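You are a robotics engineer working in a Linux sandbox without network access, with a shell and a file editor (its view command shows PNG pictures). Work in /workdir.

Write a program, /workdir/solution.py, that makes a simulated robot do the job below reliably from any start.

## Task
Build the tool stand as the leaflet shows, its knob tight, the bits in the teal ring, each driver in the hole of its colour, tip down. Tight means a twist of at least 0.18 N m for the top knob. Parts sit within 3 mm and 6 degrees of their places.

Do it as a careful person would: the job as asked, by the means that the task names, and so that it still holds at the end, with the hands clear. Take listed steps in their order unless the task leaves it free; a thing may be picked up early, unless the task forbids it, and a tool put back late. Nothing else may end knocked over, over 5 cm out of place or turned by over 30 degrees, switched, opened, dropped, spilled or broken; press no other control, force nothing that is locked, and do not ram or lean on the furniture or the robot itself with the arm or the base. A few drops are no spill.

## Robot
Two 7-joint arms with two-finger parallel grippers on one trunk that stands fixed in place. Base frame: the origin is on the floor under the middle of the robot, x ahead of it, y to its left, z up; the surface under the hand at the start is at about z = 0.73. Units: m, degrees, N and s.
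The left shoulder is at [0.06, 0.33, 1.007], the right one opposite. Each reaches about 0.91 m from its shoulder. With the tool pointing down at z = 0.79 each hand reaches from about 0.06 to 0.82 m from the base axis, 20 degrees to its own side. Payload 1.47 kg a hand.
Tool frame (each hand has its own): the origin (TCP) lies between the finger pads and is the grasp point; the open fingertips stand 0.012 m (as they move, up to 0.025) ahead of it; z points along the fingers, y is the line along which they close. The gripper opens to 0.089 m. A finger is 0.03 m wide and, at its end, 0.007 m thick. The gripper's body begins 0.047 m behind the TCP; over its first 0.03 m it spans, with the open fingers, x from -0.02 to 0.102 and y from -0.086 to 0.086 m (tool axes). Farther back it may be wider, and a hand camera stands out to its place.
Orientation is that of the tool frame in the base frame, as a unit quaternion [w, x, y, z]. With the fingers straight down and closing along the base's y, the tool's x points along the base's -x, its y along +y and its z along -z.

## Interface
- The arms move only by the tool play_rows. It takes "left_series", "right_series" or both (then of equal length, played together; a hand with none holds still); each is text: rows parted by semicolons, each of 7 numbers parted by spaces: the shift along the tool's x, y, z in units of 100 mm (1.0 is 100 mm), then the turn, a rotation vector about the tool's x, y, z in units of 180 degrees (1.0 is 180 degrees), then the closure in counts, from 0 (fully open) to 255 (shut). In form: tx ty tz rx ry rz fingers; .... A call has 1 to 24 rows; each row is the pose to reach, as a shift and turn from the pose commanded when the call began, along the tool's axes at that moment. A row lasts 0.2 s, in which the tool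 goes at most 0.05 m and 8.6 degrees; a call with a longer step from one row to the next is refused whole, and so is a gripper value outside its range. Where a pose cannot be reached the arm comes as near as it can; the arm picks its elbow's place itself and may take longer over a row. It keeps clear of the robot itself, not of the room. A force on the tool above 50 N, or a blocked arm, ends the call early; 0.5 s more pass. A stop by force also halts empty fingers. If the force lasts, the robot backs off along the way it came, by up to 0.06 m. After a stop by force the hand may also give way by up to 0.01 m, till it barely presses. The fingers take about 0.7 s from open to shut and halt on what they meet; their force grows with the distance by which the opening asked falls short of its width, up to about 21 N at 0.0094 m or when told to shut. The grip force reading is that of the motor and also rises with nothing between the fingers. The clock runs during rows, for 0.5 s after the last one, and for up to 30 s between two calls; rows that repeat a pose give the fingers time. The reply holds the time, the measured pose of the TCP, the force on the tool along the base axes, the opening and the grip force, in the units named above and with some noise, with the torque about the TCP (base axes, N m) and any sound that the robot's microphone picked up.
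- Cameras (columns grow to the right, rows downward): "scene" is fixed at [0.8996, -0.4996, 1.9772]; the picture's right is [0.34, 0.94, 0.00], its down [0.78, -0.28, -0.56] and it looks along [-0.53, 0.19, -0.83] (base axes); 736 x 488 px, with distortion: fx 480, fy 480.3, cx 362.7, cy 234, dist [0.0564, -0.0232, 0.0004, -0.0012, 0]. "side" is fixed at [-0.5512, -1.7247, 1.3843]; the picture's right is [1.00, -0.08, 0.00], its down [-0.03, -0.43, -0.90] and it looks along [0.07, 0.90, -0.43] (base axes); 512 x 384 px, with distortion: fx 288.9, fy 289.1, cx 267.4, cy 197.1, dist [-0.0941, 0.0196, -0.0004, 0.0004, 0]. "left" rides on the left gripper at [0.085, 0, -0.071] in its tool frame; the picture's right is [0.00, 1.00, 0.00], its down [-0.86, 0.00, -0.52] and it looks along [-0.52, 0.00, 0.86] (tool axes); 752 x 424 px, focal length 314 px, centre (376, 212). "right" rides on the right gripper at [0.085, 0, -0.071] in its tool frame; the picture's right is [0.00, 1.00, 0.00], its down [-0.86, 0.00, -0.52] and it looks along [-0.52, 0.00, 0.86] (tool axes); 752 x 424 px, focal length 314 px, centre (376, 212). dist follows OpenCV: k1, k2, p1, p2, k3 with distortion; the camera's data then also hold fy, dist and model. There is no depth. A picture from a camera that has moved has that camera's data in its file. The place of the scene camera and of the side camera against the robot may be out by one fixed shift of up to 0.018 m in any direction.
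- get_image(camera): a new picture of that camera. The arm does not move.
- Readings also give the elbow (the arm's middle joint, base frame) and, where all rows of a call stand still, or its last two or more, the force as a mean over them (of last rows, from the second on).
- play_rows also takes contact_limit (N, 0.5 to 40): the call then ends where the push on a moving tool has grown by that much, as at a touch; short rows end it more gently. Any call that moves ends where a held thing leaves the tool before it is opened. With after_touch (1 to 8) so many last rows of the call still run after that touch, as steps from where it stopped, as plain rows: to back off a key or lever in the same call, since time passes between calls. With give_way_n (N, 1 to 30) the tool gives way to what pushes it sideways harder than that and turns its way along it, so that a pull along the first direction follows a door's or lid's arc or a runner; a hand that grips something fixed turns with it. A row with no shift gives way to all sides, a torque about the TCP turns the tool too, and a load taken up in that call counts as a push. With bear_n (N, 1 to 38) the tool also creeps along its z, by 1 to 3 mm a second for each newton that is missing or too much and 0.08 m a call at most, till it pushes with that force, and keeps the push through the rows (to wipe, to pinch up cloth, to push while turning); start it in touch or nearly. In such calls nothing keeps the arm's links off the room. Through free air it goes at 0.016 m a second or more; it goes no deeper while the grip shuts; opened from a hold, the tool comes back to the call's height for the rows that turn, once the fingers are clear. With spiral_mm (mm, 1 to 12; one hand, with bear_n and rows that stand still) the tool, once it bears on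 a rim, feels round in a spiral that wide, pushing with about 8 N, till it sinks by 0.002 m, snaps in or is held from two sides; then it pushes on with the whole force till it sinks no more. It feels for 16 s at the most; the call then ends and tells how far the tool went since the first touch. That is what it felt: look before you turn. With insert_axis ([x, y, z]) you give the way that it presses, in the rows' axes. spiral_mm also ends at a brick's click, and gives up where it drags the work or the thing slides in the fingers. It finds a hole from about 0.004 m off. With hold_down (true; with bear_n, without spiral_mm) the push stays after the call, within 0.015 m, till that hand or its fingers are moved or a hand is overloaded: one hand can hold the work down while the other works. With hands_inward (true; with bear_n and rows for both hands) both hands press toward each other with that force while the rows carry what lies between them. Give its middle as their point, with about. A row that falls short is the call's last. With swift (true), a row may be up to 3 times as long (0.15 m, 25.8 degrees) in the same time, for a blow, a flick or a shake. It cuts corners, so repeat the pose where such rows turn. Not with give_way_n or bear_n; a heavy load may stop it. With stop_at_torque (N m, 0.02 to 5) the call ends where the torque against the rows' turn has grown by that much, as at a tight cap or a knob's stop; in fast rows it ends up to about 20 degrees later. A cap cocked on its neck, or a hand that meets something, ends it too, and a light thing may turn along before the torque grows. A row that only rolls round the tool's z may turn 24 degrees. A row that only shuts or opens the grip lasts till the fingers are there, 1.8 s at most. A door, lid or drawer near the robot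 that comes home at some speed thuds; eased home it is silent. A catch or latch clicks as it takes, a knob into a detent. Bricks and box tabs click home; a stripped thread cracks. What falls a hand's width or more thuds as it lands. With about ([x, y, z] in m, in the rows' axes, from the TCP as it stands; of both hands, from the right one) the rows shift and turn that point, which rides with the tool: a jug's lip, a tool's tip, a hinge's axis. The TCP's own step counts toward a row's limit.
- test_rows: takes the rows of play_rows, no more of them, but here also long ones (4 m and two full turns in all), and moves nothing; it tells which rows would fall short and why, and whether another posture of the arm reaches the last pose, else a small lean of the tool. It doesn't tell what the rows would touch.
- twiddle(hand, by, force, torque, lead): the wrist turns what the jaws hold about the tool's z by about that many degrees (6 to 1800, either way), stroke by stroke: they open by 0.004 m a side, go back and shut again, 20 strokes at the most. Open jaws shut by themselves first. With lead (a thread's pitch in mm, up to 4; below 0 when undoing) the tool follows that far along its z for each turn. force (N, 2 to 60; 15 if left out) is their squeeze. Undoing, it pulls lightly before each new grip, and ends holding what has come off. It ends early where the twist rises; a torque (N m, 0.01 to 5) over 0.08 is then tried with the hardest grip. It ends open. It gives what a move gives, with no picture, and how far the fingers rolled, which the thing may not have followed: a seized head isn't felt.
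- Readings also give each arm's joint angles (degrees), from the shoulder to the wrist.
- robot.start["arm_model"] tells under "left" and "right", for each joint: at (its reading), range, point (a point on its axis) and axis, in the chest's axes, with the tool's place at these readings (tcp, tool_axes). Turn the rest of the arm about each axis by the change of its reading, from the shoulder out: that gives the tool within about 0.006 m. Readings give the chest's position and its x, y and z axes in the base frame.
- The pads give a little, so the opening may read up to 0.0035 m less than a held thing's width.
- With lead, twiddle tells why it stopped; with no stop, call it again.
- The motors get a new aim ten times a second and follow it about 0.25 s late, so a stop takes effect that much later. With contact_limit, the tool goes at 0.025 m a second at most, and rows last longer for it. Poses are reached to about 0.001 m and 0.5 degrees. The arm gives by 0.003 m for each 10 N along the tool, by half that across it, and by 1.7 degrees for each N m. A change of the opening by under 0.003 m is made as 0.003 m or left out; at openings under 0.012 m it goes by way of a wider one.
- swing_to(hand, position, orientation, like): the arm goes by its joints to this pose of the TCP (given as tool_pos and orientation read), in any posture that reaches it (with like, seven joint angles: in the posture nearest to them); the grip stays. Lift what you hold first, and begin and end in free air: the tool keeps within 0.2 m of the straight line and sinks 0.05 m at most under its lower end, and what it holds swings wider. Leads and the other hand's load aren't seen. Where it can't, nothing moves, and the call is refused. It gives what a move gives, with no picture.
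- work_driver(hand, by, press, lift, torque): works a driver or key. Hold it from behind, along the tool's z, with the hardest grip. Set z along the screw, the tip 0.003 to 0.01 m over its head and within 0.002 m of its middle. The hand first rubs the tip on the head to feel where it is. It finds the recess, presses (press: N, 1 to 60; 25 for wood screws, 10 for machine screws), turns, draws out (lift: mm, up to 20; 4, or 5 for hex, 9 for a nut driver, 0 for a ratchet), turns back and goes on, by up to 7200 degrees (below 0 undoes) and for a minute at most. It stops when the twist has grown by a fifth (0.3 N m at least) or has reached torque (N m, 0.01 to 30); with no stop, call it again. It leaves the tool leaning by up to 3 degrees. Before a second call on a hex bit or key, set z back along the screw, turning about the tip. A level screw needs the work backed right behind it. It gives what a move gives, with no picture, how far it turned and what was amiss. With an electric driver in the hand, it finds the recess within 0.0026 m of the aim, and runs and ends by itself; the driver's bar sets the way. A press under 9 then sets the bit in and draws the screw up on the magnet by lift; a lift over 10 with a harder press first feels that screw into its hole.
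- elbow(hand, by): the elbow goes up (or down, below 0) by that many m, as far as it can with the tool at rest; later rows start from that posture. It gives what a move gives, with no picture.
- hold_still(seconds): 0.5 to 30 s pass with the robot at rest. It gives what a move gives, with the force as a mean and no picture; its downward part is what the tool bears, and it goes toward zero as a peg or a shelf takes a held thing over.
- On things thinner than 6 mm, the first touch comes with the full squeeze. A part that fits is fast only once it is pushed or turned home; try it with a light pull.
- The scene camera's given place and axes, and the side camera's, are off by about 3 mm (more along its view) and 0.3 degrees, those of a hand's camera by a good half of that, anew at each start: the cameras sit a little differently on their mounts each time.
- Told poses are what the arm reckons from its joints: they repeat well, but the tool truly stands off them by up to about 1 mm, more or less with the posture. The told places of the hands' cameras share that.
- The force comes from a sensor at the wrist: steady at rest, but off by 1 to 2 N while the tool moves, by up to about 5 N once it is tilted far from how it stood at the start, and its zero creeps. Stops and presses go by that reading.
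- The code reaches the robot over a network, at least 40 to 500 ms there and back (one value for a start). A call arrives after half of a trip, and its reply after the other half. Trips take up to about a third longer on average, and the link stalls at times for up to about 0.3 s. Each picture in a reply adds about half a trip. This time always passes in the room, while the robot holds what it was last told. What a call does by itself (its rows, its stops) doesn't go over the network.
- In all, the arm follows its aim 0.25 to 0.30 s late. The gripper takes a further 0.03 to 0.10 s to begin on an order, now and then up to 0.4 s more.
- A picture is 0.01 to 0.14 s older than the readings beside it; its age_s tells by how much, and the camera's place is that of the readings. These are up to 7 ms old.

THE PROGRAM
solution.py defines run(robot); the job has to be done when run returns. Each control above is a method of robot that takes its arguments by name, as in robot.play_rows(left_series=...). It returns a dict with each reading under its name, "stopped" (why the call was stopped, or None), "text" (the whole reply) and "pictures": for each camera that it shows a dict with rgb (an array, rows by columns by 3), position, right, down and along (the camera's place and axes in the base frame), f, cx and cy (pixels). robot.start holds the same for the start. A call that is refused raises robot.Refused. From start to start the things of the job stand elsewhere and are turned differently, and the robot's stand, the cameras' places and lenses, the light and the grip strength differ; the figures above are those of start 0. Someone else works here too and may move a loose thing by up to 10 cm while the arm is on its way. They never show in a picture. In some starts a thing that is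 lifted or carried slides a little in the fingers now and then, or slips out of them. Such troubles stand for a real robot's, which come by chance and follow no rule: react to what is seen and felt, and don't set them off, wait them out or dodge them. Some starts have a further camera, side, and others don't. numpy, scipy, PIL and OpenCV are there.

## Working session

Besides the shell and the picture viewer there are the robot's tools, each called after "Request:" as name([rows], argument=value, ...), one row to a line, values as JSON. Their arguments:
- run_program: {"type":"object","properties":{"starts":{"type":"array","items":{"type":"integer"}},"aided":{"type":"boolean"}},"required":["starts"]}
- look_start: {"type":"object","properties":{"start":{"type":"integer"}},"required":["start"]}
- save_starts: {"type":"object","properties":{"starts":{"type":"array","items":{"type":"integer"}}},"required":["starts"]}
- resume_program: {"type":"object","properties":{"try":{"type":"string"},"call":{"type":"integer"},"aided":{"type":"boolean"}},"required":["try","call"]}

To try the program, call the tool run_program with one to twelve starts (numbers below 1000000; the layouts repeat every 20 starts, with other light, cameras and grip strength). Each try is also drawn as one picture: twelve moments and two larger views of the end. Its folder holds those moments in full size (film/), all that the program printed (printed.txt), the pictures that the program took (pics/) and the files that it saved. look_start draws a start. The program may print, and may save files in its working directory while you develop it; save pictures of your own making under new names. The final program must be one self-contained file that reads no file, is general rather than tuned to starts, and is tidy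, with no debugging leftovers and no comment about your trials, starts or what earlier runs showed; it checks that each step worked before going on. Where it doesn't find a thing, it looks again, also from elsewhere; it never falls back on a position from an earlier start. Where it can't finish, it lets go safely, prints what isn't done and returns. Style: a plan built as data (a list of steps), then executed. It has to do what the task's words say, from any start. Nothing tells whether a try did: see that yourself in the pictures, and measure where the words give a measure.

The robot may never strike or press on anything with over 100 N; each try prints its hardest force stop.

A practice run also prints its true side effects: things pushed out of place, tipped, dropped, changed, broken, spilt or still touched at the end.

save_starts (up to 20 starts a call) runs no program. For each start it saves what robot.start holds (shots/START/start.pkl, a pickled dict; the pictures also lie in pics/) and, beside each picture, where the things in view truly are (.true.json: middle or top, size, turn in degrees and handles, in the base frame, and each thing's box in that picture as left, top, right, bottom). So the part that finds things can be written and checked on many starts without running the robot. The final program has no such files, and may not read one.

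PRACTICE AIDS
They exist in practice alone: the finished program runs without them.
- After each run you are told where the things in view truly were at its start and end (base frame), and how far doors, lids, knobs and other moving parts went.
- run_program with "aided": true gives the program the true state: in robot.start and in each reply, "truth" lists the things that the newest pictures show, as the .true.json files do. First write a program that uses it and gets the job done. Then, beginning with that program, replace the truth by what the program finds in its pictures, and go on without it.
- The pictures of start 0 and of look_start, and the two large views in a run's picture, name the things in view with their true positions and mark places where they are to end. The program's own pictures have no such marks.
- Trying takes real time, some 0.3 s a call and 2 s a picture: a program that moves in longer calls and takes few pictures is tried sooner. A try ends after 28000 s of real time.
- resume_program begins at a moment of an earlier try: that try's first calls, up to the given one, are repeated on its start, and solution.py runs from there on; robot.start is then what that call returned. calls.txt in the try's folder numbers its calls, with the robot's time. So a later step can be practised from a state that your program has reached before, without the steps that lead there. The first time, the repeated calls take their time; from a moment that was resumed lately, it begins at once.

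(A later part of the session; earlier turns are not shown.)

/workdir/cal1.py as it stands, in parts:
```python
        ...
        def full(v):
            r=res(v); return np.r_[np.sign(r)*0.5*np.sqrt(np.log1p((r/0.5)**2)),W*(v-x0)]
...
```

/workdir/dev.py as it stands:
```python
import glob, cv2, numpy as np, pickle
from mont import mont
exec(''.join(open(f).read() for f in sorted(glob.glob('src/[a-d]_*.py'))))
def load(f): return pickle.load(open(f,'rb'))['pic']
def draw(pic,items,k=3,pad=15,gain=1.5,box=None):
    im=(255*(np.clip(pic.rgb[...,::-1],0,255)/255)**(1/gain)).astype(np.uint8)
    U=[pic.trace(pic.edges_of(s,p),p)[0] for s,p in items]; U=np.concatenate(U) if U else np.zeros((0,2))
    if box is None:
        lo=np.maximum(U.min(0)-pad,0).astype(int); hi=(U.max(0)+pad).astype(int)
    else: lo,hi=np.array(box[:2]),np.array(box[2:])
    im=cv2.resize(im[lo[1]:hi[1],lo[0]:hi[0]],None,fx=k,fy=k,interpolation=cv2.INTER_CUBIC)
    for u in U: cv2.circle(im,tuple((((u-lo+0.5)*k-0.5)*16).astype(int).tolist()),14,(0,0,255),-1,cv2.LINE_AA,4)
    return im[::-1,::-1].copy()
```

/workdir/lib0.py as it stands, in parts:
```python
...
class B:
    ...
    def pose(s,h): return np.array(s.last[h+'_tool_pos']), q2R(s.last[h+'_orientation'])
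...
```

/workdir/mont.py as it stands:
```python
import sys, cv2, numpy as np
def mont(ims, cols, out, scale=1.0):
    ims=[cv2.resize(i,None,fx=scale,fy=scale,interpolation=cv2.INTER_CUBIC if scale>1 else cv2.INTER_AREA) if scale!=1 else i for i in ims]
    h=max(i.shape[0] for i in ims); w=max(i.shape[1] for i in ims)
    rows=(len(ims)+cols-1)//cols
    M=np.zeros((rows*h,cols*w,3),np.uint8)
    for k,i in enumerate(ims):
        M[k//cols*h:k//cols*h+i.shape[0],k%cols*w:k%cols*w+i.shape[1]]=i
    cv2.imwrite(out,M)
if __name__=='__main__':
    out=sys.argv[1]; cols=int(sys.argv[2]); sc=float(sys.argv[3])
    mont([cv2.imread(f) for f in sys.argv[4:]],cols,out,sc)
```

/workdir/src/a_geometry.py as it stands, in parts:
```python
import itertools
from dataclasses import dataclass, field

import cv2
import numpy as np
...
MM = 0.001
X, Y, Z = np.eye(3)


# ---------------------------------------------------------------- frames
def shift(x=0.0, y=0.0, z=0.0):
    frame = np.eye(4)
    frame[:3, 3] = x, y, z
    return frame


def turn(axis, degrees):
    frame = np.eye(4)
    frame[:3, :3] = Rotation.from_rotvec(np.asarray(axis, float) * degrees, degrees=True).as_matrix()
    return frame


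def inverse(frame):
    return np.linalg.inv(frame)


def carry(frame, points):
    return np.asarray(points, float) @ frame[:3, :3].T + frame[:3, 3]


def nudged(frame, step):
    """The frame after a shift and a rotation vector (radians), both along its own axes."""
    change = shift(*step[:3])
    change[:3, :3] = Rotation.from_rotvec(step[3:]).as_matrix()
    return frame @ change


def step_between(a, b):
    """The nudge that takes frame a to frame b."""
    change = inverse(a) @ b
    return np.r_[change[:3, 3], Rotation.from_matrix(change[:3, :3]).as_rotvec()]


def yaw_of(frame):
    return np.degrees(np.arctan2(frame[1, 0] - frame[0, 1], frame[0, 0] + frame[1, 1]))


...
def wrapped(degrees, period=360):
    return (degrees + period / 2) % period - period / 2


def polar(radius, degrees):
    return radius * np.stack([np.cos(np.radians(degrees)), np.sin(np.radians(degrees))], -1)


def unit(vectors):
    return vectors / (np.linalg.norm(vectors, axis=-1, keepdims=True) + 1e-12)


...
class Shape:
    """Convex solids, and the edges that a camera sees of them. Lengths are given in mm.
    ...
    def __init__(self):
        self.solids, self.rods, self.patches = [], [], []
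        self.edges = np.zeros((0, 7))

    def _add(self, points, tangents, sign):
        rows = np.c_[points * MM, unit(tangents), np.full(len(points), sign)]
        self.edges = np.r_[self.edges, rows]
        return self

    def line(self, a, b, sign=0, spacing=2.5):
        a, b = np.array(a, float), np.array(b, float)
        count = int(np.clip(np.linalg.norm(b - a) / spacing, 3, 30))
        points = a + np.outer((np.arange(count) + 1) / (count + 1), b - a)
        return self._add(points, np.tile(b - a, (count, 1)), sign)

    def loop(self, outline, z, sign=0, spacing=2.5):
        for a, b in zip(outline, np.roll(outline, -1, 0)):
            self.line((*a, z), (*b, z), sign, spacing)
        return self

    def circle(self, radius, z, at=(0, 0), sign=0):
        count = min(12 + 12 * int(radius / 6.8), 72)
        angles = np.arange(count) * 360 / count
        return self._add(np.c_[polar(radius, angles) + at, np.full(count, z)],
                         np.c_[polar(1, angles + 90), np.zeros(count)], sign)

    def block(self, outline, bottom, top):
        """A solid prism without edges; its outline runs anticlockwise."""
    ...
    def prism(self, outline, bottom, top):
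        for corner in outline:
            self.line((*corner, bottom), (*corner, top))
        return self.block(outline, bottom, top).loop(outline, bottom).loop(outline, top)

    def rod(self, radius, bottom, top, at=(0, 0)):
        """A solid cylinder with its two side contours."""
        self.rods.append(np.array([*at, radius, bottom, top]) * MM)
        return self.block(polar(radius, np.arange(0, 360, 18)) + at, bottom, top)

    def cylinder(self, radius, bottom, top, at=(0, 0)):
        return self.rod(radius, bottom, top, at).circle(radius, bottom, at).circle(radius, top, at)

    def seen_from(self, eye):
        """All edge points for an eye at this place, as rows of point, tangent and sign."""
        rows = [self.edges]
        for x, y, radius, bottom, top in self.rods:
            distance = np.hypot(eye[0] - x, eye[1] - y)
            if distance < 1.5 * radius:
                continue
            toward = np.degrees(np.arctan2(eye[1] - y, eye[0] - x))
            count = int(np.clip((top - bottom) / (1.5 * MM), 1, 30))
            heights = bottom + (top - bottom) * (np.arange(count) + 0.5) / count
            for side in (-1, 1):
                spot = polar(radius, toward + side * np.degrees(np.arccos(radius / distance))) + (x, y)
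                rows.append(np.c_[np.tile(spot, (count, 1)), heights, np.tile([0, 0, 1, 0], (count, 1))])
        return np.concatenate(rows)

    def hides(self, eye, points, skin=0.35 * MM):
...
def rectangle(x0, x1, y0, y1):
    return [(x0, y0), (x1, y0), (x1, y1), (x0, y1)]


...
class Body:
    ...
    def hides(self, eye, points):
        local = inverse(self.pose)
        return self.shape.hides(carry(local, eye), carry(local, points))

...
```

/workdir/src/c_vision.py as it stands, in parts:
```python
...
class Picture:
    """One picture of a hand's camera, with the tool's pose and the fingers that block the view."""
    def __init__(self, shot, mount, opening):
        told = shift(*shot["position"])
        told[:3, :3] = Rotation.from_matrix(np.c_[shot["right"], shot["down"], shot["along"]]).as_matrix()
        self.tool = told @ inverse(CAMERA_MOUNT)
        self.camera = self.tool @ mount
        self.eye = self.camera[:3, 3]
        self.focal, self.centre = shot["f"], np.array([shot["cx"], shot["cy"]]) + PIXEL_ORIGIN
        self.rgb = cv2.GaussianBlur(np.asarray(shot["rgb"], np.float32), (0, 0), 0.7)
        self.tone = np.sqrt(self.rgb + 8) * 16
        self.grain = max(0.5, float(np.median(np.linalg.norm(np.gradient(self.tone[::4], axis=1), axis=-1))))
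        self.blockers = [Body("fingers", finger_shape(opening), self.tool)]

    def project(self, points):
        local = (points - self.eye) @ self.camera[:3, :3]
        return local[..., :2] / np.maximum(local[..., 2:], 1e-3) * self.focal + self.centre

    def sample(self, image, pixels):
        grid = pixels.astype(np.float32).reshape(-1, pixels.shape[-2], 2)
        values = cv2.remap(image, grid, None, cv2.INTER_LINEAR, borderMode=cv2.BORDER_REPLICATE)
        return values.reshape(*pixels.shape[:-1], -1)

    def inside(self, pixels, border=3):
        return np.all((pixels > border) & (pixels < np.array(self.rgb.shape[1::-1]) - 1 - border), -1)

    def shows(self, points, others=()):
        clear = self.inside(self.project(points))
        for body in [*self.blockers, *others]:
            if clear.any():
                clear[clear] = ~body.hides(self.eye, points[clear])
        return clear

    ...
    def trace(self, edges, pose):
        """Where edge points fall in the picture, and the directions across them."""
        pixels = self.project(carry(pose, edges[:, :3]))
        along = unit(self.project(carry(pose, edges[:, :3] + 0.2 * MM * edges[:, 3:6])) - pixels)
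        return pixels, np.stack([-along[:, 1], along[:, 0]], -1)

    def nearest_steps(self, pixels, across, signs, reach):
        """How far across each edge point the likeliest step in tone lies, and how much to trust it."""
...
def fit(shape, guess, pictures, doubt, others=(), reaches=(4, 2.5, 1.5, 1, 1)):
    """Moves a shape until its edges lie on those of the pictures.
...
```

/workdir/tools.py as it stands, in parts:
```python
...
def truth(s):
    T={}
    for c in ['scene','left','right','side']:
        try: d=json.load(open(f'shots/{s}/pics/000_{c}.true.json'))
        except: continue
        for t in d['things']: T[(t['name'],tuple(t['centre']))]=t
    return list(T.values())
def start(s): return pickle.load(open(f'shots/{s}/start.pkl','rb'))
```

View /workdir/v/a.png

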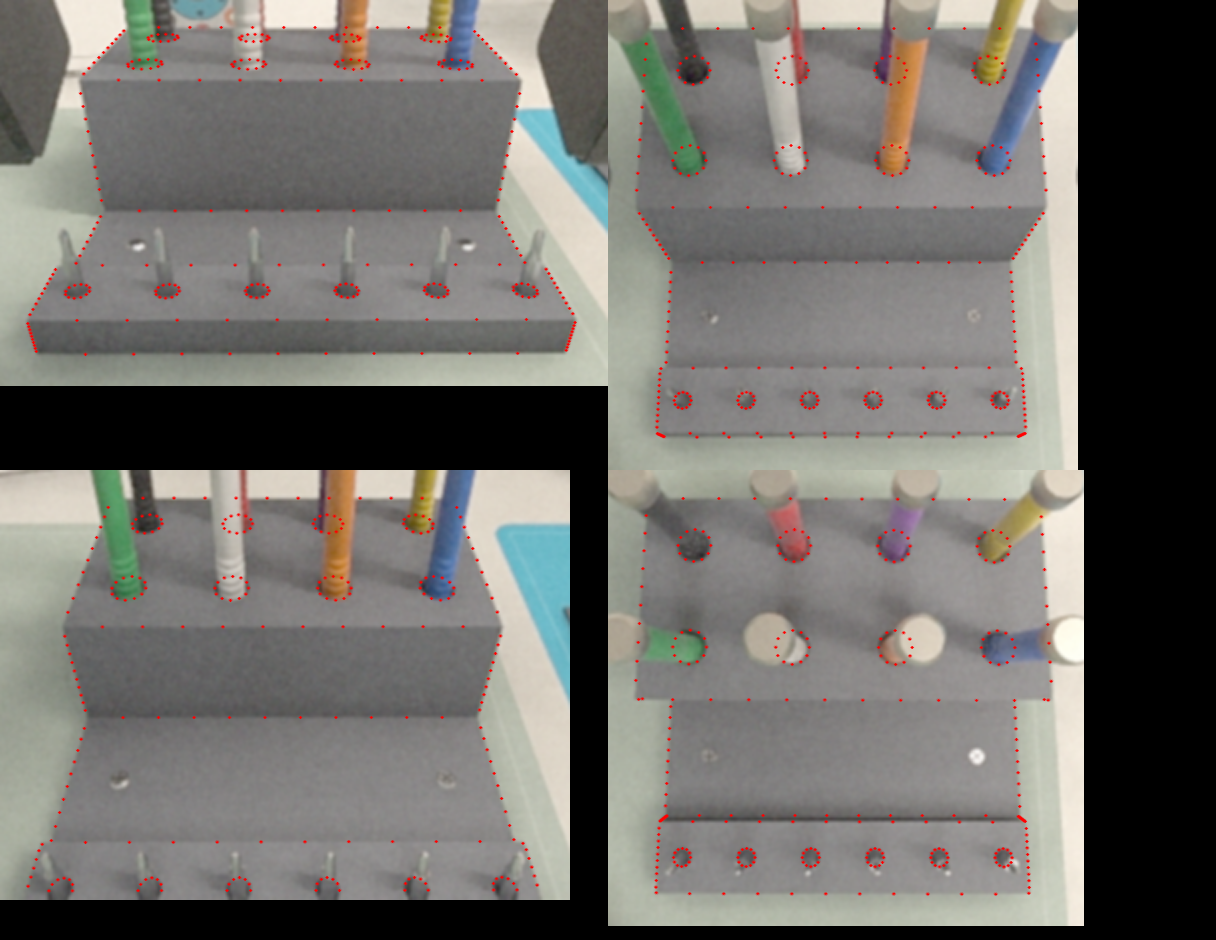

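```bash
cd /workdir
cat > src/b_parts.py <<'E'


# ---------------------------------------------------------------- the hand

DOWN = turn(Y, 180)
CAMERA_MOUNT = shift(0.0851, 0, -0.0705) @ turn(Y, -31.14) @ turn(Z, 90)
PIXEL_ORIGIN = -0.5
FULL_OPENING = 0.0888


def fingertip(opening):
    """How far the fingertips stand ahead of the TCP; they swing on links 55 mm long."""
    return np.sqrt(0.055 ** 2 - (opening / 2 - 0.010) ** 2) - 0.0317


def finger_boxes(opening):
    """Pads, ribs and links as x0, x1, y0, y1, z0, z1 in mm along the tool's axes."""
    gap, tip = opening / 2 / MM, fingertip(opening) / MM
    boxes = [(-16, 16, gap, gap + 7, tip - 38, tip), (-8, 8, gap, gap + 14, tip - 38, tip - 9),
             (-19, 19, gap + 2, gap + 22, tip - 60, tip - 35), (-19, 19, gap + 2, gap + 42, tip - 90, tip - 52)]
    return boxes + [(x0, x1, -y1, -y0, z0, z1) for x0, x1, y0, y1, z0, z1 in boxes]


def finger_shape(opening):
    """The fingers as they block the view, a little oversize."""
    shape = Shape()
    for x0, x1, y0, y1, z0, z1 in finger_boxes(opening):
        shape.block(rectangle(x0 - 1.5, x1 + 1.5, y0 - 1, y1 + 1), z0, z1 + 1.5)
    return shape


def open_finger_outline():
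    shape = Shape()
    for side in (-1, 1):
        inner, outer = side * 44.4, side * 51.05
        shape.line((-14.7, inner, -17), (-14.7, inner, 10), spacing=1.5)
        shape.line((-14, inner, 11.15), (14, inner, 11.15), spacing=1.5)
        shape.line((15.9, outer, 1), (15.9, outer, 11), spacing=1)
        shape.line((15.9, side * 46.4, 9.7), (15.9, outer, 9.7), spacing=1)
    return shape


def hand_points(opening):
    """Points all over the fingers, the gripper's body, the wrist and the camera, in the tool's frame."""
    boxes = [(box, 6) for box in finger_boxes(opening)]
    boxes += [((-20, 20, -45, 45, -77, -47), 8), ((-40, 40, -45, 45, -200, -80), 16),
              ((62, 108, -24, 24, -95, -52), 9), ((20, 70, -12, 12, -125, -85), 12)]
    points = []
    for box, spacing in boxes:
        axes = [np.linspace(a, b, 1 + int(np.ceil((b - a) / spacing))) for a, b in zip(box[::2], box[1::2])]
        grid = np.stack(np.meshgrid(*axes), -1).reshape(-1, 3)
        points.append(grid[np.any((grid == box[::2]) | (grid == box[1::2]), 1)])
    return np.concatenate(points) * MM


# ---------------------------------------------------------------- the kit (mm)

TABLE = 0.73
KEYWAY = [(-6.05, -10.1), (6.05, -6.0), (6.05, 6.0), (-6.05, 10.1)]
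POST = [(-5.85, -9.8), (5.85, -5.9), (5.85, 5.9), (-5.85, 9.8)]
BASE_TOP, STUD_TOP = 17.5, 127.5
DRIVER_HOLES = polar(53, np.arange(0, 360, 45))
BIT_HOLES = polar(31, np.arange(0, 360, 60))
RACK_BITS = [(0, 25 * (k - 2.5)) for k in range(6)]
RACK_DRIVERS = [(x, 36 * (k - 1.5)) for x in (79, 115) for k in range(4)]
RACK_FLOOR = 4


def base_shape():
    shape = Shape().rod(58, 0, 14).circle(58, 0).circle(58, 14.3).circle(55, BASE_TOP).rod(55, 14, BASE_TOP)
    shape.prism(POST, BASE_TOP, 106.7).rod(3.7, 116, STUD_TOP).circle(3.1, STUD_TOP)
    return shape.block(0.75 * np.array(POST), 106.7, 116).patch(35, BASE_TOP)


def rack_shape():
    shape = Shape().prism(rectangle(61, 133, -72, 72), RACK_FLOOR, 52).prism(rectangle(-13, 13, -72, 72), 0, 11.8)
    shape.block(rectangle(-13, 133, -72, 72), 0, RACK_FLOOR)
    for y in (-72, 72):
        shape.line((13, y, RACK_FLOOR), (61, y, RACK_FLOOR))
    for place in RACK_BITS:
        shape.circle(3.3, 11.8, place)
    return shape.patch(18, RACK_FLOOR, (37, 0))


def disc_shape(radius, thickness, height):
    shape = Shape().rod(radius, 0, thickness - 1).circle(radius, 0).circle(radius, thickness)
    return shape.cylinder(15.5, thickness, height).patch(0.65 * radius, thickness)


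def well_disc_shape():
    shape = disc_shape(63.8, 8.8, 27.8).mark_turning().loop(KEYWAY, 27.8, sign=1, spacing=1.5)
    for place in DRIVER_HOLES:
        shape.circle(3.0, 8.4, place, sign=1)
    return shape


def colour_disc_shape():
    shape = disc_shape(63.5, 6, 21.8).mark_turning().loop(KEYWAY, 21.8, sign=1, spacing=1.5)
    for place in DRIVER_HOLES:
        shape.circle(9.8, 6, place).circle(6.4, 6, place)
    return shape


def bit_ring_shape():
    shape = disc_shape(38.7, 10, 21.8).mark_turning().loop(KEYWAY, 21.8, sign=1, spacing=1.5)
    for place in BIT_HOLES:
        shape.circle(2.35, 9.6, place, sign=1)
    return shape


def spacer_shape():
    return Shape().cylinder(15.9, 0, 29.8).circle(11.4, 29.8, sign=1).patch(13.7, 29.8)


def knob_shape():
    return Shape().cylinder(15, 0, 2.6).rod(8, 2.6, 9.6).cylinder(12.8, 9.6, 21.6).patch(7, 21.6)


def bit_shape():
    return Shape().rod(2.1, 0, 18).circle(2.1, 0).rod(1.5, 18, 26).block(polar(1, np.arange(0, 360, 90)), 26, 28)


def driver_shape():
    return Shape().rod(1.5, 3, 40).cylinder(4.5, 45, 111).cylinder(5.9, 111, 122).patch(4.5, 85)
E
python3 - <<'E'
import re
s=open('/workdir/src/a_geometry.py').read()
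s=s.replace('''        self.solids, self.rods, self.patches = [], [], []
        self.edges = np.zeros((0, 7))
''','''        self.solids, self.rods = [], []
        self.edges, self.spots = np.zeros((0, 8)), np.zeros((0, 3))
        self.turning = False
''').replace('''np.full(len(points), sign)]
''','''np.tile([sign, self.turning], (len(points), 1))]
''').replace('''    def line(self''','''    def mark_turning(self):
        """The edges added from here on tell how a round thing is turned."""
        self.turning = True
        return self

    def patch(self, radius, z, at=(0, 0)):
        """Spots that have the thing's own colour."""
        self.spots = np.r_[self.spots, np.c_[polar(radius, np.arange(0, 360, 30)) + at, np.full(12, z)] * MM]
        return self

    def line(self''').replace("np.tile([0, 0, 1, 0], (count, 1))","np.tile([0, 0, 1, 0, 0], (count, 1))").replace("as rows of point, tangent and sign.","as rows of point, tangent, sign and turning mark.")
open('/workdir/src/a_geometry.py','w').write(s)
E
cat > t_cal.py <<'E'
from dev import *
import tools
np.set_printoptions(suppress=True,linewidth=160)
def calib(shots):
    outline=open_finger_outline(); to_cam=inverse(CAMERA_MOUNT)
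    outline.edges[:,:3]=carry(to_cam,outline.edges[:,:3]); outline.edges[:,3:6]=outline.edges[:,3:6]@to_cam[:3,:3].T
    pics=[Picture(s,CAMERA_MOUNT,FULL_OPENING) for s in shots]; out=[]
    for p in pics:
        p.blockers=[]
        F=fit(outline,p.camera,[p],(1.2,1.2,1.2,0.1,0.1,0.1),reaches=(6,4,2.5,1.5,1,1))
        out.append((CAMERA_MOUNT@inverse(F.pose)@p.camera,F.support))
    return out
sc=np.array([1e3]*3+[57.3]*3)
if __name__=='__main__':
    for m,s in calib([load(f'runs/005_start3/cal{i}.pkl') for i in range(0,8,2)]+[load('runs/004_start3/bits_top.pkl'),load('runs/004_start3/ring_top.pkl')]): print((step_between(CAMERA_MOUNT,m)*sc).round(2),round(s,2))
    print('truth L -0.82 0.4 0.4 -0.15 .14 .14   R 1.4 .11 .36 .05 -.26 .08')
    R=calib([tools.start(s)['pictures'][h] for s in range(20) for h in ('left','right')])
    A=np.array([[*step_between(CAMERA_MOUNT,m)*sc,s] for m,s in R]); print(A.mean(0).round(2),A.std(0).round(2),A[:,6].round(2))
    # colours
    for name,sh,z in [('well disc',well_disc_shape(),0),('colour disc',colour_disc_shape(),0),('bit ring',bit_ring_shape(),0),('spacer tube',spacer_shape(),0)]:
        C=[];Mt=[]
        for s in range(20):
            st=tools.start(s); T=tools.truth(s); D=np.array([t['centre'] for t in T if 'driver' in t['name']]); post=np.array([D[:,0].min()-0.038,D[:,1].max()+0.151,0.73])
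            for t in T:
                if t['name']!=name: continue
                for h in ('left','right'):
                    p=Picture(st['pictures'][h],CAMERA_MOUNT,FULL_OPENING); P=carry(shift(*t['centre'][:2],0.73),sh.spots)
                    if not p.shows(P).all(): continue
                    G=post+np.array([(x,y,0) for x in np.arange(-.2,.12,.01) for y in np.arange(-.28,.28,.01)]); G=G[p.shows(G)]
                    mat=np.median(np.log(p.sample(p.rgb,p.project(G))+4),0); c=np.median(np.log(p.sample(p.rgb,p.project(P))+4),0)-mat
                    C.append([c[0]-c[1],c[2]-c[1],c[1]]); Mt.append([mat[0]-mat[1],mat[2]-mat[1],mat[1]])
        print(name,len(C),np.mean(C,0).round(2),np.std(C,0).round(2),np.min(C,0).round(2),np.max(C,0).round(2))
    print('mat',np.mean(Mt,0).round(2),np.std(Mt,0).round(2))
E
python3 t_cal.py
```

```text
[-0.48  0.72  0.43 -0.01  0.01  0.03] 0.98
[-0.47  0.77  0.42 -0.01  0.02  0.05] 0.98
[-0.44  0.66  0.33 -0.01  0.01  0.01] 0.99
[-0.53  0.66  0.14 -0.02  0.    0.04] 0.99
[0.76 0.14 0.93 0.01 0.02 0.03] 0.99
[0.75 0.08 0.91 0.01 0.   0.01] 0.98
truth L -0.82 0.4 0.4 -0.15 .14 .14   R 1.4 .11 .36 .05 -.26 .08
[0.03 0.26 0.99 0.01 0.   0.   0.94] [0.76 0.97 1.94 0.02 0.02 0.05 0.1 ] [0.99 0.98 0.94 0.96 0.92 0.98 0.98 0.98 0.99 0.98 0.97 0.97 0.99 0.98 0.84 0.98 0.98 0.99 0.98 0.71 0.98 0.5  0.97 0.98 0.95 0.99 0.98 0.69 0.97 0.97 0.98
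 0.96 0.91 0.9  0.99 0.99 0.99 0.98 0.98 0.97]
well disc 8 [ 0.09  0.13 -0.8 ] [0.01 0.   0.06] [ 0.07  0.13 -0.93] [ 0.1   0.14 -0.72]
colour disc 26 [0.1  0.11 0.14] [0.01 0.01 0.05] [0.08 0.09 0.05] [0.15 0.13 0.24]
bit ring 17 [-0.69  0.26 -0.01] [0.25 0.05 0.12] [-0.94  0.06 -0.2 ] [-0.16  0.3   0.23]
spacer tube 25 [0.1  0.06 0.39] [0.04 0.05 0.18] [-0.1   0.02  0.07] [0.14 0.27 0.68]
mat [-0.09 -0.11  4.71] [0.04 0.03 0.13]
```

```bash
cd /workdir; cat > t_cal2.py <<'E'
from t_cal import *
import dev
sh=[tools.start(s)['pictures'][h] for s in range(20) for h in ('left','right')]
R=calib(sh); A=np.array([[*step_between(CAMERA_MOUNT,m)*sc,s] for m,s in R])
init=Picture.__init__
def init2(s,*a):
    init(s,*a); s.tone=s.rgb; s.grain=max(0.4,float(np.median(np.linalg.norm(np.gradient(s.tone[::4],axis=1),axis=-1))))
Picture.__init__=init2
R2=calib(sh); B=np.array([[*step_between(CAMERA_MOUNT,m)*sc,s] for m,s in R2])
ok=B[:,6]>0.85; print(A[ok].mean(0).round(2),A[ok].std(0).round(2),'\n',B[ok].mean(0).round(2),B[ok].std(0).round(2))
bad=np.where(~ok)[0]; print(bad,B[bad].round(2)); ims=[]
for i in bad[:3]:
    p=Picture(sh[i],R2[i][0],FULL_OPENING); p.blockers=[]; ims.append(draw(p,[(open_finger_outline(),p.tool)],2))
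mont(ims,1,'v/a.png')
E
python3 t_cal2.py
```

```text
[0.05 0.23 0.96 0.01 0.   0.01 0.96] [0.78 0.98 1.96 0.02 0.02 0.05 0.05] 
 [0.05 0.26 0.89 0.   0.   0.01 0.97] [0.81 0.98 1.99 0.02 0.02 0.05 0.02]
[19 21] [[-0.51  1.44  2.84 -0.01  0.    0.03  0.65]
 [ 0.    0.37  0.47 -0.01  0.   -0.04  0.52]]
```

View /workdir/v/a.png

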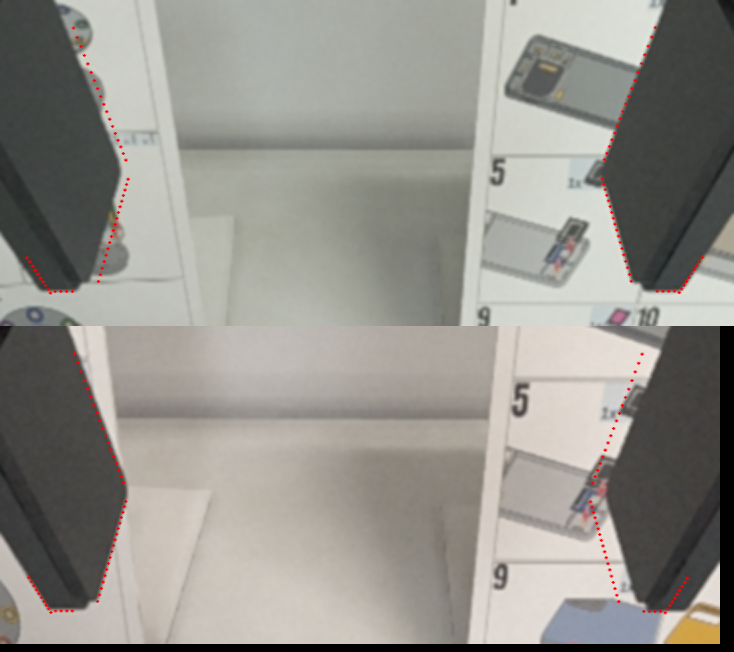

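```bash
cd /workdir; python3 - <<'E'
s=open('src/c_vision.py').read()
s=s.replace('''        self.tone = np.sqrt(self.rgb + 8) * 16
        self.grain = max(0.5, float(np.median(np.linalg.norm(np.gradient(self.tone[::4], axis=1), axis=-1))))
        self.blockers = [Body("fingers", finger_shape(opening), self.tool)]
''','''        self.grain = max(0.4, float(np.median(np.linalg.norm(np.gradient(self.rgb[::4], axis=1), axis=-1))))
        self.opening = opening
        self.blockers = [Body("fingers", finger_shape(opening), self.tool)]
        self.white = np.log(np.median(self.rgb, (0, 1)) + 4)

    def balance(self, middle):
        """Takes the work mat round this place as the reference for all colours."""
        spots = grid(middle, (-0.2, 0.1), (-0.27, 0.27), 0.01)
        spots = spots[self.shows(spots)]
        if len(spots) > 50:
            self.white = np.median(np.log(self.sample(self.rgb, self.project(spots)) + 4), 0)
        return self

    def colours(self, points):
        """Red and blue against green, and brightness, all as logarithms and relative to the mat."""
        red, green, blue = np.moveaxis(np.log(self.sample(self.rgb, self.project(points)) + 4) - self.white, -1, 0)
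        return np.stack([red - green, blue - green, green], -1)

    @cached_property
    def evidence(self):
        """For each of eight directions, how surely an edge across it runs by each pixel."""
        smooth = cv2.GaussianBlur(self.rgb, (0, 0), 0.7)
        down, right = np.gradient(smooth, axis=(0, 1))
        layers = []
        for cos, sin in polar(1, np.arange(8) * 22.5).astype(np.float32):
            step = np.linalg.norm(cos * right + sin * down, axis=-1) - np.linalg.norm(cos * down - sin * right, axis=-1)
            step = np.maximum(step - 0.5 * self.grain, 0)
            layers.append(cv2.dilate(step / (step + 2 + self.grain), np.ones((3, 3))))
        hidden = np.ones(self.rgb.shape[:2], np.uint8)
        hidden[1:-1, 1:-1] = 0
        for box in finger_boxes(self.opening):
            corners = carry(self.tool, np.array(list(itertools.product(box[:2], box[2:4], box[4:]))) * MM)
            cv2.fillConvexPoly(hidden, cv2.convexHull(self.project(corners).astype(np.int32)), 1)
        return np.where(cv2.dilate(hidden, np.ones((5, 5))) > 0, np.float32(0.15), layers)

    def rate(self, shape, pose, shifts, turning=True):
        """How well the shape's edges are met at this pose, after each of some small shifts."""
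        eye = carry(inverse(pose), self.eye)
        edges = shape.seen_from(eye)
        edges = edges[(edges[:, 7] <= turning) & ~shape.hides(eye, edges[:, :3])]
        edges = edges[::1 + len(edges) // 160]
        across = self.trace(edges, pose)[1]
        layer = np.round(np.arctan2(across[:, 1], across[:, 0]) / (np.pi / 8)).astype(int) % 8
        pixels = self.project(carry(pose, edges[:, :3]) + shifts[:, None])
        pixels = np.clip(pixels + 0.5, 0, np.array(self.rgb.shape[1::-1]) - 1).astype(int)
        return self.evidence[layer, pixels[..., 1], pixels[..., 0]].mean(1)
''').replace('self.tone','self.rgb').replace('''grid = pixels.astype(np.float32).reshape(-1, pixels.shape[-2], 2)
        values = cv2.remap(image, grid,''','''table = pixels.astype(np.float32).reshape(-1, pixels.shape[-2], 2)
        values = cv2.remap(image, table,''')
s+='''

def measure_mount(shots):
    """The camera's true place on the hand, from where the open fingers show in these pictures."""
    outline, found = open_finger_outline(), []
    for shot in shots:
        picture = Picture(shot, CAMERA_MOUNT, FULL_OPENING)
        picture.blockers = []
        starts = [picture.tool @ shift(0, side, 0) @ shift(*ahead * CAMERA_MOUNT[:3, 2])
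                  for side in (-1.5 * MM, 1.5 * MM) for ahead in (-4 * MM, 0, 4 * MM)]
        best = max((fit(outline, start, [picture], (5, 5, 5, 0.01, 0.01, 0.01), reaches=(6, 4, 2, 1, 1))
                    for start in starts), key=lambda result: result.support)
        if best.support > 0.8:
            found.append(step_between(best.pose, picture.tool))
    return nudged(np.eye(4), np.median(found, 0)) @ CAMERA_MOUNT if found else CAMERA_MOUNT


def colour_match(colours, wanted):
    """1 for the wanted colour, toward 0 for others; glare and shade are allowed for."""
    wanted = np.array(wanted)
    leeway = np.r_[0.15 + 0.7 * np.abs(wanted[:2]), 0.6]
    return np.exp(-0.5 * np.sum(((colours - wanted) / leeway) ** 2, -1))


def search(kind, rests, places, picture, keep=4):
    """The likeliest poses for a thing that lies in one of these ways at one of these places."""
    found = []
    for rest in rests:
        spots = carry(rest, kind.shape.spots) + places[:, None]
        seen = picture.inside(picture.project(places))
        tint = np.zeros(len(places))
        for part in np.array_split(np.flatnonzero(seen), 1 + seen.sum() // 8000):
            if len(part):
                tint[part] = colour_match(np.median(picture.colours(spots[part]), 1), kind.colour)
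        likely = np.flatnonzero(tint > 0.15)
        tiles = np.floor(places[likely, :2] / 0.06) @ (1, 1000)
        for tile in np.unique(tiles):
            members = likely[tiles == tile]
            middle = places[members].mean(0)
            merit = picture.rate(kind.shape, shift(*middle) @ rest, places[members] - middle, turning=False)
            merit *= 0.5 + 0.5 * tint[members]
            found.append((merit.max(), shift(*places[members[merit.argmax()]]) @ rest))
    return [pose for _, pose in sorted(found, key=lambda entry: -entry[0])[:keep]]


def best_turn(shape, pose, pictures, others):
    """The turn about its own axis at which the marks of a keyed thing are met best."""
    def merit(degrees):
        turned, met = pose @ turn(Z, degrees), []
        for picture in pictures:
            edges = shape.edges[shape.edges[:, 7] > 0]
            edges = edges[picture.shows(carry(turned, edges[:, :3]), others)]
            if len(edges):
                miss, weight = picture.nearest_steps(*picture.trace(edges, turned), edges[:, 6], 1.5)
                met.append(weight * np.exp(-0.5 * (miss / 1.5) ** 2))
        return np.concatenate(met).mean() if met else 0
    return pose @ turn(Z, max(np.arange(0, 360, 2.5), key=merit))
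'''
open('src/c_vision.py','w').write(s)
s=open('src/a_geometry.py').read()
s=s.replace("from dataclasses import dataclass, field\n","from dataclasses import dataclass, field\nfrom functools import cached_property\n").replace('''def unit(''','''def grid(middle, xs, ys, spacing):
    """Places on the table, within these ranges round a middle."""
    x, y = np.meshgrid(np.arange(*xs, spacing) + middle[0], np.arange(*ys, spacing) + middle[1])
    return np.c_[x.ravel(), y.ravel(), np.full(x.size, TABLE)]


def unit(''').replace("X, Y, Z = np.eye(3)\n","X, Y, Z = np.eye(3)\nTABLE = 0.73\n")
open('src/a_geometry.py','w').write(s)
s=open('src/b_parts.py').read()
s=s.replace("TABLE = 0.73\n","").replace("        grid = np.stack(np.meshgrid(*axes), -1).reshape(-1, 3)\n        points.append(grid[np.any((grid == box[::2]) | (grid == box[1::2]), 1)])","        lattice = np.stack(np.meshgrid(*axes), -1).reshape(-1, 3)\n        points.append(lattice[np.any((lattice == box[::2]) | (lattice == box[1::2]), 1)])")
s+='''

@dataclass(frozen=True, eq=False)
class Kind:
    name: str
    shape: Shape
    colour: tuple
    height: float
    radius: float
    keyed: bool = False


BASE = Kind("base", base_shape(), (0.1, 0.12, -0.85), STUD_TOP, 58)
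RACK = Kind("rack", rack_shape(), (0.09, 0.15, -0.7), 52, 100)
WELL_DISC = Kind("well disc", well_disc_shape(), (0.09, 0.13, -0.8), 28, 64, True)
COLOUR_DISC = Kind("colour disc", colour_disc_shape(), (0.1, 0.11, 0.14), 22, 64, True)
BIT_RING = Kind("bit ring", bit_ring_shape(), (-0.65, 0.26, 0.0), 22, 39, True)
SPACER = Kind("spacer tube", spacer_shape(), (0.1, 0.06, 0.4), 30, 16)
KNOB = Kind("knob", knob_shape(), (0.4, -0.95, 0.05), 22, 15)
'''
open('src/b_parts.py','w').write(s)
E
cat > t_det.py <<'E'
from dev import *
import tools,time,sys
np.set_printoptions(suppress=True,linewidth=160)
ims=[]
for s in map(int,sys.argv[1:]):
    st=tools.start(s); T=tools.truth(s); D=np.array([t['centre'] for t in T if 'driver' in t['name']]); post=np.array([D[:,0].min()-0.038,D[:,1].max()+0.151,0.73])
    t0=time.time()
    pics=[Picture(st['pictures'][h],measure_mount([st['pictures'][h]]),FULL_OPENING).balance((0.52,0.02)) for h in ('left','right')]
    out=f'{s:2d}'
    for K in (BASE,RACK,WELL_DISC,COLOUR_DISC,BIT_RING,SPACER,KNOB):
        places=grid(post,(-0.24,0.2),(-0.38,0.38),0.003) if K not in (BASE,RACK) else grid((0,0),(0.3,0.75),(-0.4,0.3),0.003)
        R=[]
        for p in pics:
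            for c in search(K,[np.eye(4)],places,p,3):
                if K.keyed:
                    S=Shape(); S.__dict__.update(K.shape.__dict__); S.edges=S.edges[S.edges[:,7]==0]
                    c=best_turn(K.shape,fit(S,c,[p],(4,4,.3,.1,.1,.1),reaches=(3,1.5)).pose,[p],())
                F=fit(K.shape,c,[p],(4,4,.5,.1,.1,4),reaches=(3,2,1,1)); col=np.median(p.colours(carry(F.pose,K.shape.spots)),0)
                R.append((F.support*(0.5+0.5*colour_match(col,K.colour)),F,col))
        R.sort(key=lambda r:-r[0])
        if not R: out+=f' | {K.name[:4]} none'; continue
        b=R[0]; sec=max([r[0] for r in R if np.linalg.norm(r[1].pose[:2,3]-b[1].pose[:2,3])>0.01],default=0)
        tr=[t for t in T if t['name']==K.name]; ref=tr[0]['centre'] if tr else post if K is BASE else post+[-0.04,-0.205,0] if K is RACK else None
        e='%.0f,%.0f'%tuple((b[1].pose[:2,3]-ref[:2])*1e3) if ref is not None else '%s %s'%((b[1].pose[:2,3]-post[:2]).round(2),b[2].round(1))
        if K.keyed: e+=',y%.0f'%wrapped(yaw_of(b[1].pose)-tr[0]['yaw']-90)
        out+=f' | {K.name[:4]} {b[0]:.2f}/{sec:.2f} {e}'
    print(out,'%.0fs'%(time.time()-t0),flush=True)
E
python3 t_det.py 0 1 2 3 4 5 6 7 8 9 > o1 & python3 t_det.py 10 11 12 13 14 15 16 17 18 19 > o2; wait; cat o1 o2
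```

```text
 0 | base 0.90/0.47 5,0 | rack 0.93/0.45 1,0 | well 0.94/0.40 1,1,y0 | colo 0.88/0.47 2,1,y-0 | bit  0.98/0.40 1,-1,y0 | spac 0.91/0.67 0,0 | knob 0.87/0.51 [-0.16 -0.11] [ 0.4 -1.   0.1] 13s
 1 | base 0.86/0.45 3,1 | rack 0.91/0.49 0,1 | well 0.91/0.45 0,1,y0 | colo 0.84/0.38 -1,2,y0 | bit  0.79/0.29 1,1,y0 | spac 0.92/0.56 -0,1 | knob 0.87/0.39 [-0.13  0.02] [ 0.4 -1.   0.1] 11s
 2 | base 0.90/0.42 3,-1 | rack 0.91/0.51 1,-0 | well 0.93/0.45 0,-1,y-0 | colo 0.81/0.40 0,-0,y-0 | bit  0.95/0.33 0,0,y-0 | spac 0.91/0.55 0,-1 | knob 0.82/0.35 [-0.13 -0.01] [ 0.3 -0.9  0.3] 11s
 3 | base 0.90/0.41 2,-0 | rack 0.91/0.52 1,2 | well 0.89/0.36 -1,-1,y1 | colo 0.87/0.34 -1,-1,y-0 | bit  0.94/0.32 1,0,y1 | spac 0.95/0.58 1,1 | knob 0.84/0.40 [-0.14  0.01] [ 0.4 -1.  -0. ] 12s
 4 | base 0.82/0.44 1,0 | rack 0.81/0.52 1,-0 | well 0.36/0.36 134,186,y-119 | colo 0.86/0.46 -1,-0,y-1 | bit  0.88/0.43 1,-1,y-0 | spac 0.96/0.49 -2,0 | knob 0.80/0.49 [-0.16 -0.29] [ 0.5 -1.1 -0.1] 10s
 5 | base 0.85/0.44 2,-1 | rack 0.93/0.62 1,-0 | well 0.92/0.34 -1,-1,y-0 | colo 0.83/0.38 -1,-1,y-0 | bit  0.94/0.31 1,-0,y1 | spac 0.91/0.65 1,-1 | knob 0.73/0.37 [-0.14  0.01] [ 0.4 -1.1 -0.3] 11s
 6 | base 0.85/0.54 2,1 | rack 0.94/0.56 0,1 | well 0.39/0.39 176,-19,y-31 | colo 0.89/0.38 -1,1,y0 | bit  0.94/0.37 0,1,y-0 | spac 0.95/0.71 1,0 | knob 0.72/0.42 [-0.18  0.09] [ 0.4 -1.1 -0.3] 11s
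 7 | base 0.89/0.50 2,2 | rack 0.96/0.47 0,1 | well 0.92/0.38 -2,1,y0 | colo 0.78/0.46 -2,2,y0 | bit  0.94/0.32 -1,-0,y-0 | spac 0.81/0.66 -2,-1 | knob 0.84/0.39 [-0.11 -0.01] [ 0.4 -1.1 -0.2] 12s
 8 | base 0.88/0.37 2,-1 | rack 0.95/0.53 -1,-1 | well 0.96/0.38 2,1,y1 | colo 0.89/0.42 1,-0,y0 | bit  0.95/0.48 -2,-2,y1 | spac 0.94/0.75 -1,-1 | knob 0.76/0.50 [-0.18 -0.13] [ 0.4 -1.  -0.3] 12s
 9 | base 0.86/0.45 3,-1 | rack 0.92/0.46 1,-0 | well 0.93/0.47 1,-1,y0 | colo 0.85/0.35 1,-1,y0 | bit  0.35/0.35 354,35,y163 | spac 0.48/0.45 203,168 | knob 0.93/0.41 [-0.1  -0.04] [ 0.3 -1.   0.3] 11s
10 | base 0.73/0.35 1,-0 | rack 0.91/0.50 1,1 | well 0.36/0.31 191,-95,y93 | colo 0.85/0.33 -1,-0,y-0 | bit  0.24/0.24 249,-244,y6 | spac 0.51/0.45 [ 0.14 -0.2 ] [0.1 0.  0.2] | knob 0.33/0.30 [ 0.13 -0.15] [0.1 0.  0.1] 10s
11 | base 0.87/0.43 2,-1 | rack 0.96/0.47 0,-1 | well 0.43/0.35 205,-0,y3 | colo 0.87/0.34 0,-1,y-0 | bit  0.37/0.34 217,-183,y-27 | spac 0.54/0.53 207,215 | knob 0.42/0.36 [ 0.2  -0.11] [ 0.1  0.1 -0.3] 11s
12 | base 0.82/0.34 3,-0 | rack 0.88/0.53 -0,-0 | well 0.91/0.37 1,-0,y-0 | colo 0.40/0.37 72,-591,y166 | bit  0.34/0.33 299,-128,y-130 | spac 0.94/0.64 0,0 | knob 0.36/0.36 [ 0.14 -0.17] [ 0.1 -0.   0.4] 10s
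13 | base 0.77/0.35 4,-1 | rack 0.86/0.53 -0,-0 | well 0.97/0.41 2,-1,y-1 | colo 0.77/0.32 1,-1,y0 | bit  0.85/0.26 1,-1,y0 | spac 0.86/0.59 1,-1 | knob 0.91/0.37 [ 0.  -0.3] [ 0.4 -1.   0.1] 12s
14 | base 0.81/0.41 2,1 | rack 0.89/0.56 0,1 | well 0.42/0.36 195,40,y10 | colo 0.84/0.40 -1,0,y0 | bit  0.87/0.34 -0,1,y-0 | spac 0.75/0.54 0,2 | knob 0.84/0.40 [ 0.11 -0.04] [ 0.4 -1.  -0.2] 10s
15 | base 0.86/0.42 1,-0 | rack 0.91/0.52 -1,0 | well 0.38/0.34 164,-38,y-79 | colo 0.89/0.36 -0,-1,y-0 | bit  0.88/0.34 -1,0,y-0 | spac 0.91/0.61 -1,-0 | knob 0.33/0.31 [ 0.13 -0.35] [ 0.2 -0.3 -0.1] 10s
16 | base 0.78/0.39 3,0 | rack 0.96/0.56 1,-0 | well 0.95/0.35 0,-0,y-0 | colo 0.70/0.36 0,0,y1 | bit  0.93/0.30 0,0,y1 | spac 0.95/0.52 -0,-1 | knob 0.81/0.30 [0.13 0.01] [ 0.4 -0.9 -0.2] 11s
17 | base 0.89/0.42 1,0 | rack 0.96/0.58 2,1 | well 0.94/0.39 -1,-0,y-0 | colo 0.89/0.41 4,2,y-0 | bit  0.94/0.35 -1,-0,y0 | spac 0.92/0.70 1,1 | knob 0.88/0.50 [ 0.01 -0.09] [ 0.4 -1.  -0.1] 12s
18 | base 0.85/0.34 3,1 | rack 0.58/0.36 1,0 | well 0.44/0.28 177,-5,y37 | colo 0.92/0.29 1,1,y1 | bit  0.32/0.31 390,106,y-169 | spac 0.53/0.41 151,206 | knob 0.39/0.34 [ 0.06 -0.14] [ 0.3 -0.4  0.1] 9s
19 | base 0.84/0.38 2,1 | rack 0.83/0.59 1,1 | well 0.38/0.31 175,-5,y-59 | colo 0.88/0.40 -0,0,y0 | bit  0.29/0.28 322,-99,y46 | spac 0.91/0.44 1,1 | knob 0.44/0.37 [ 0.2  -0.18] [ 0.2 -0.3 -0.4] 10s
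```

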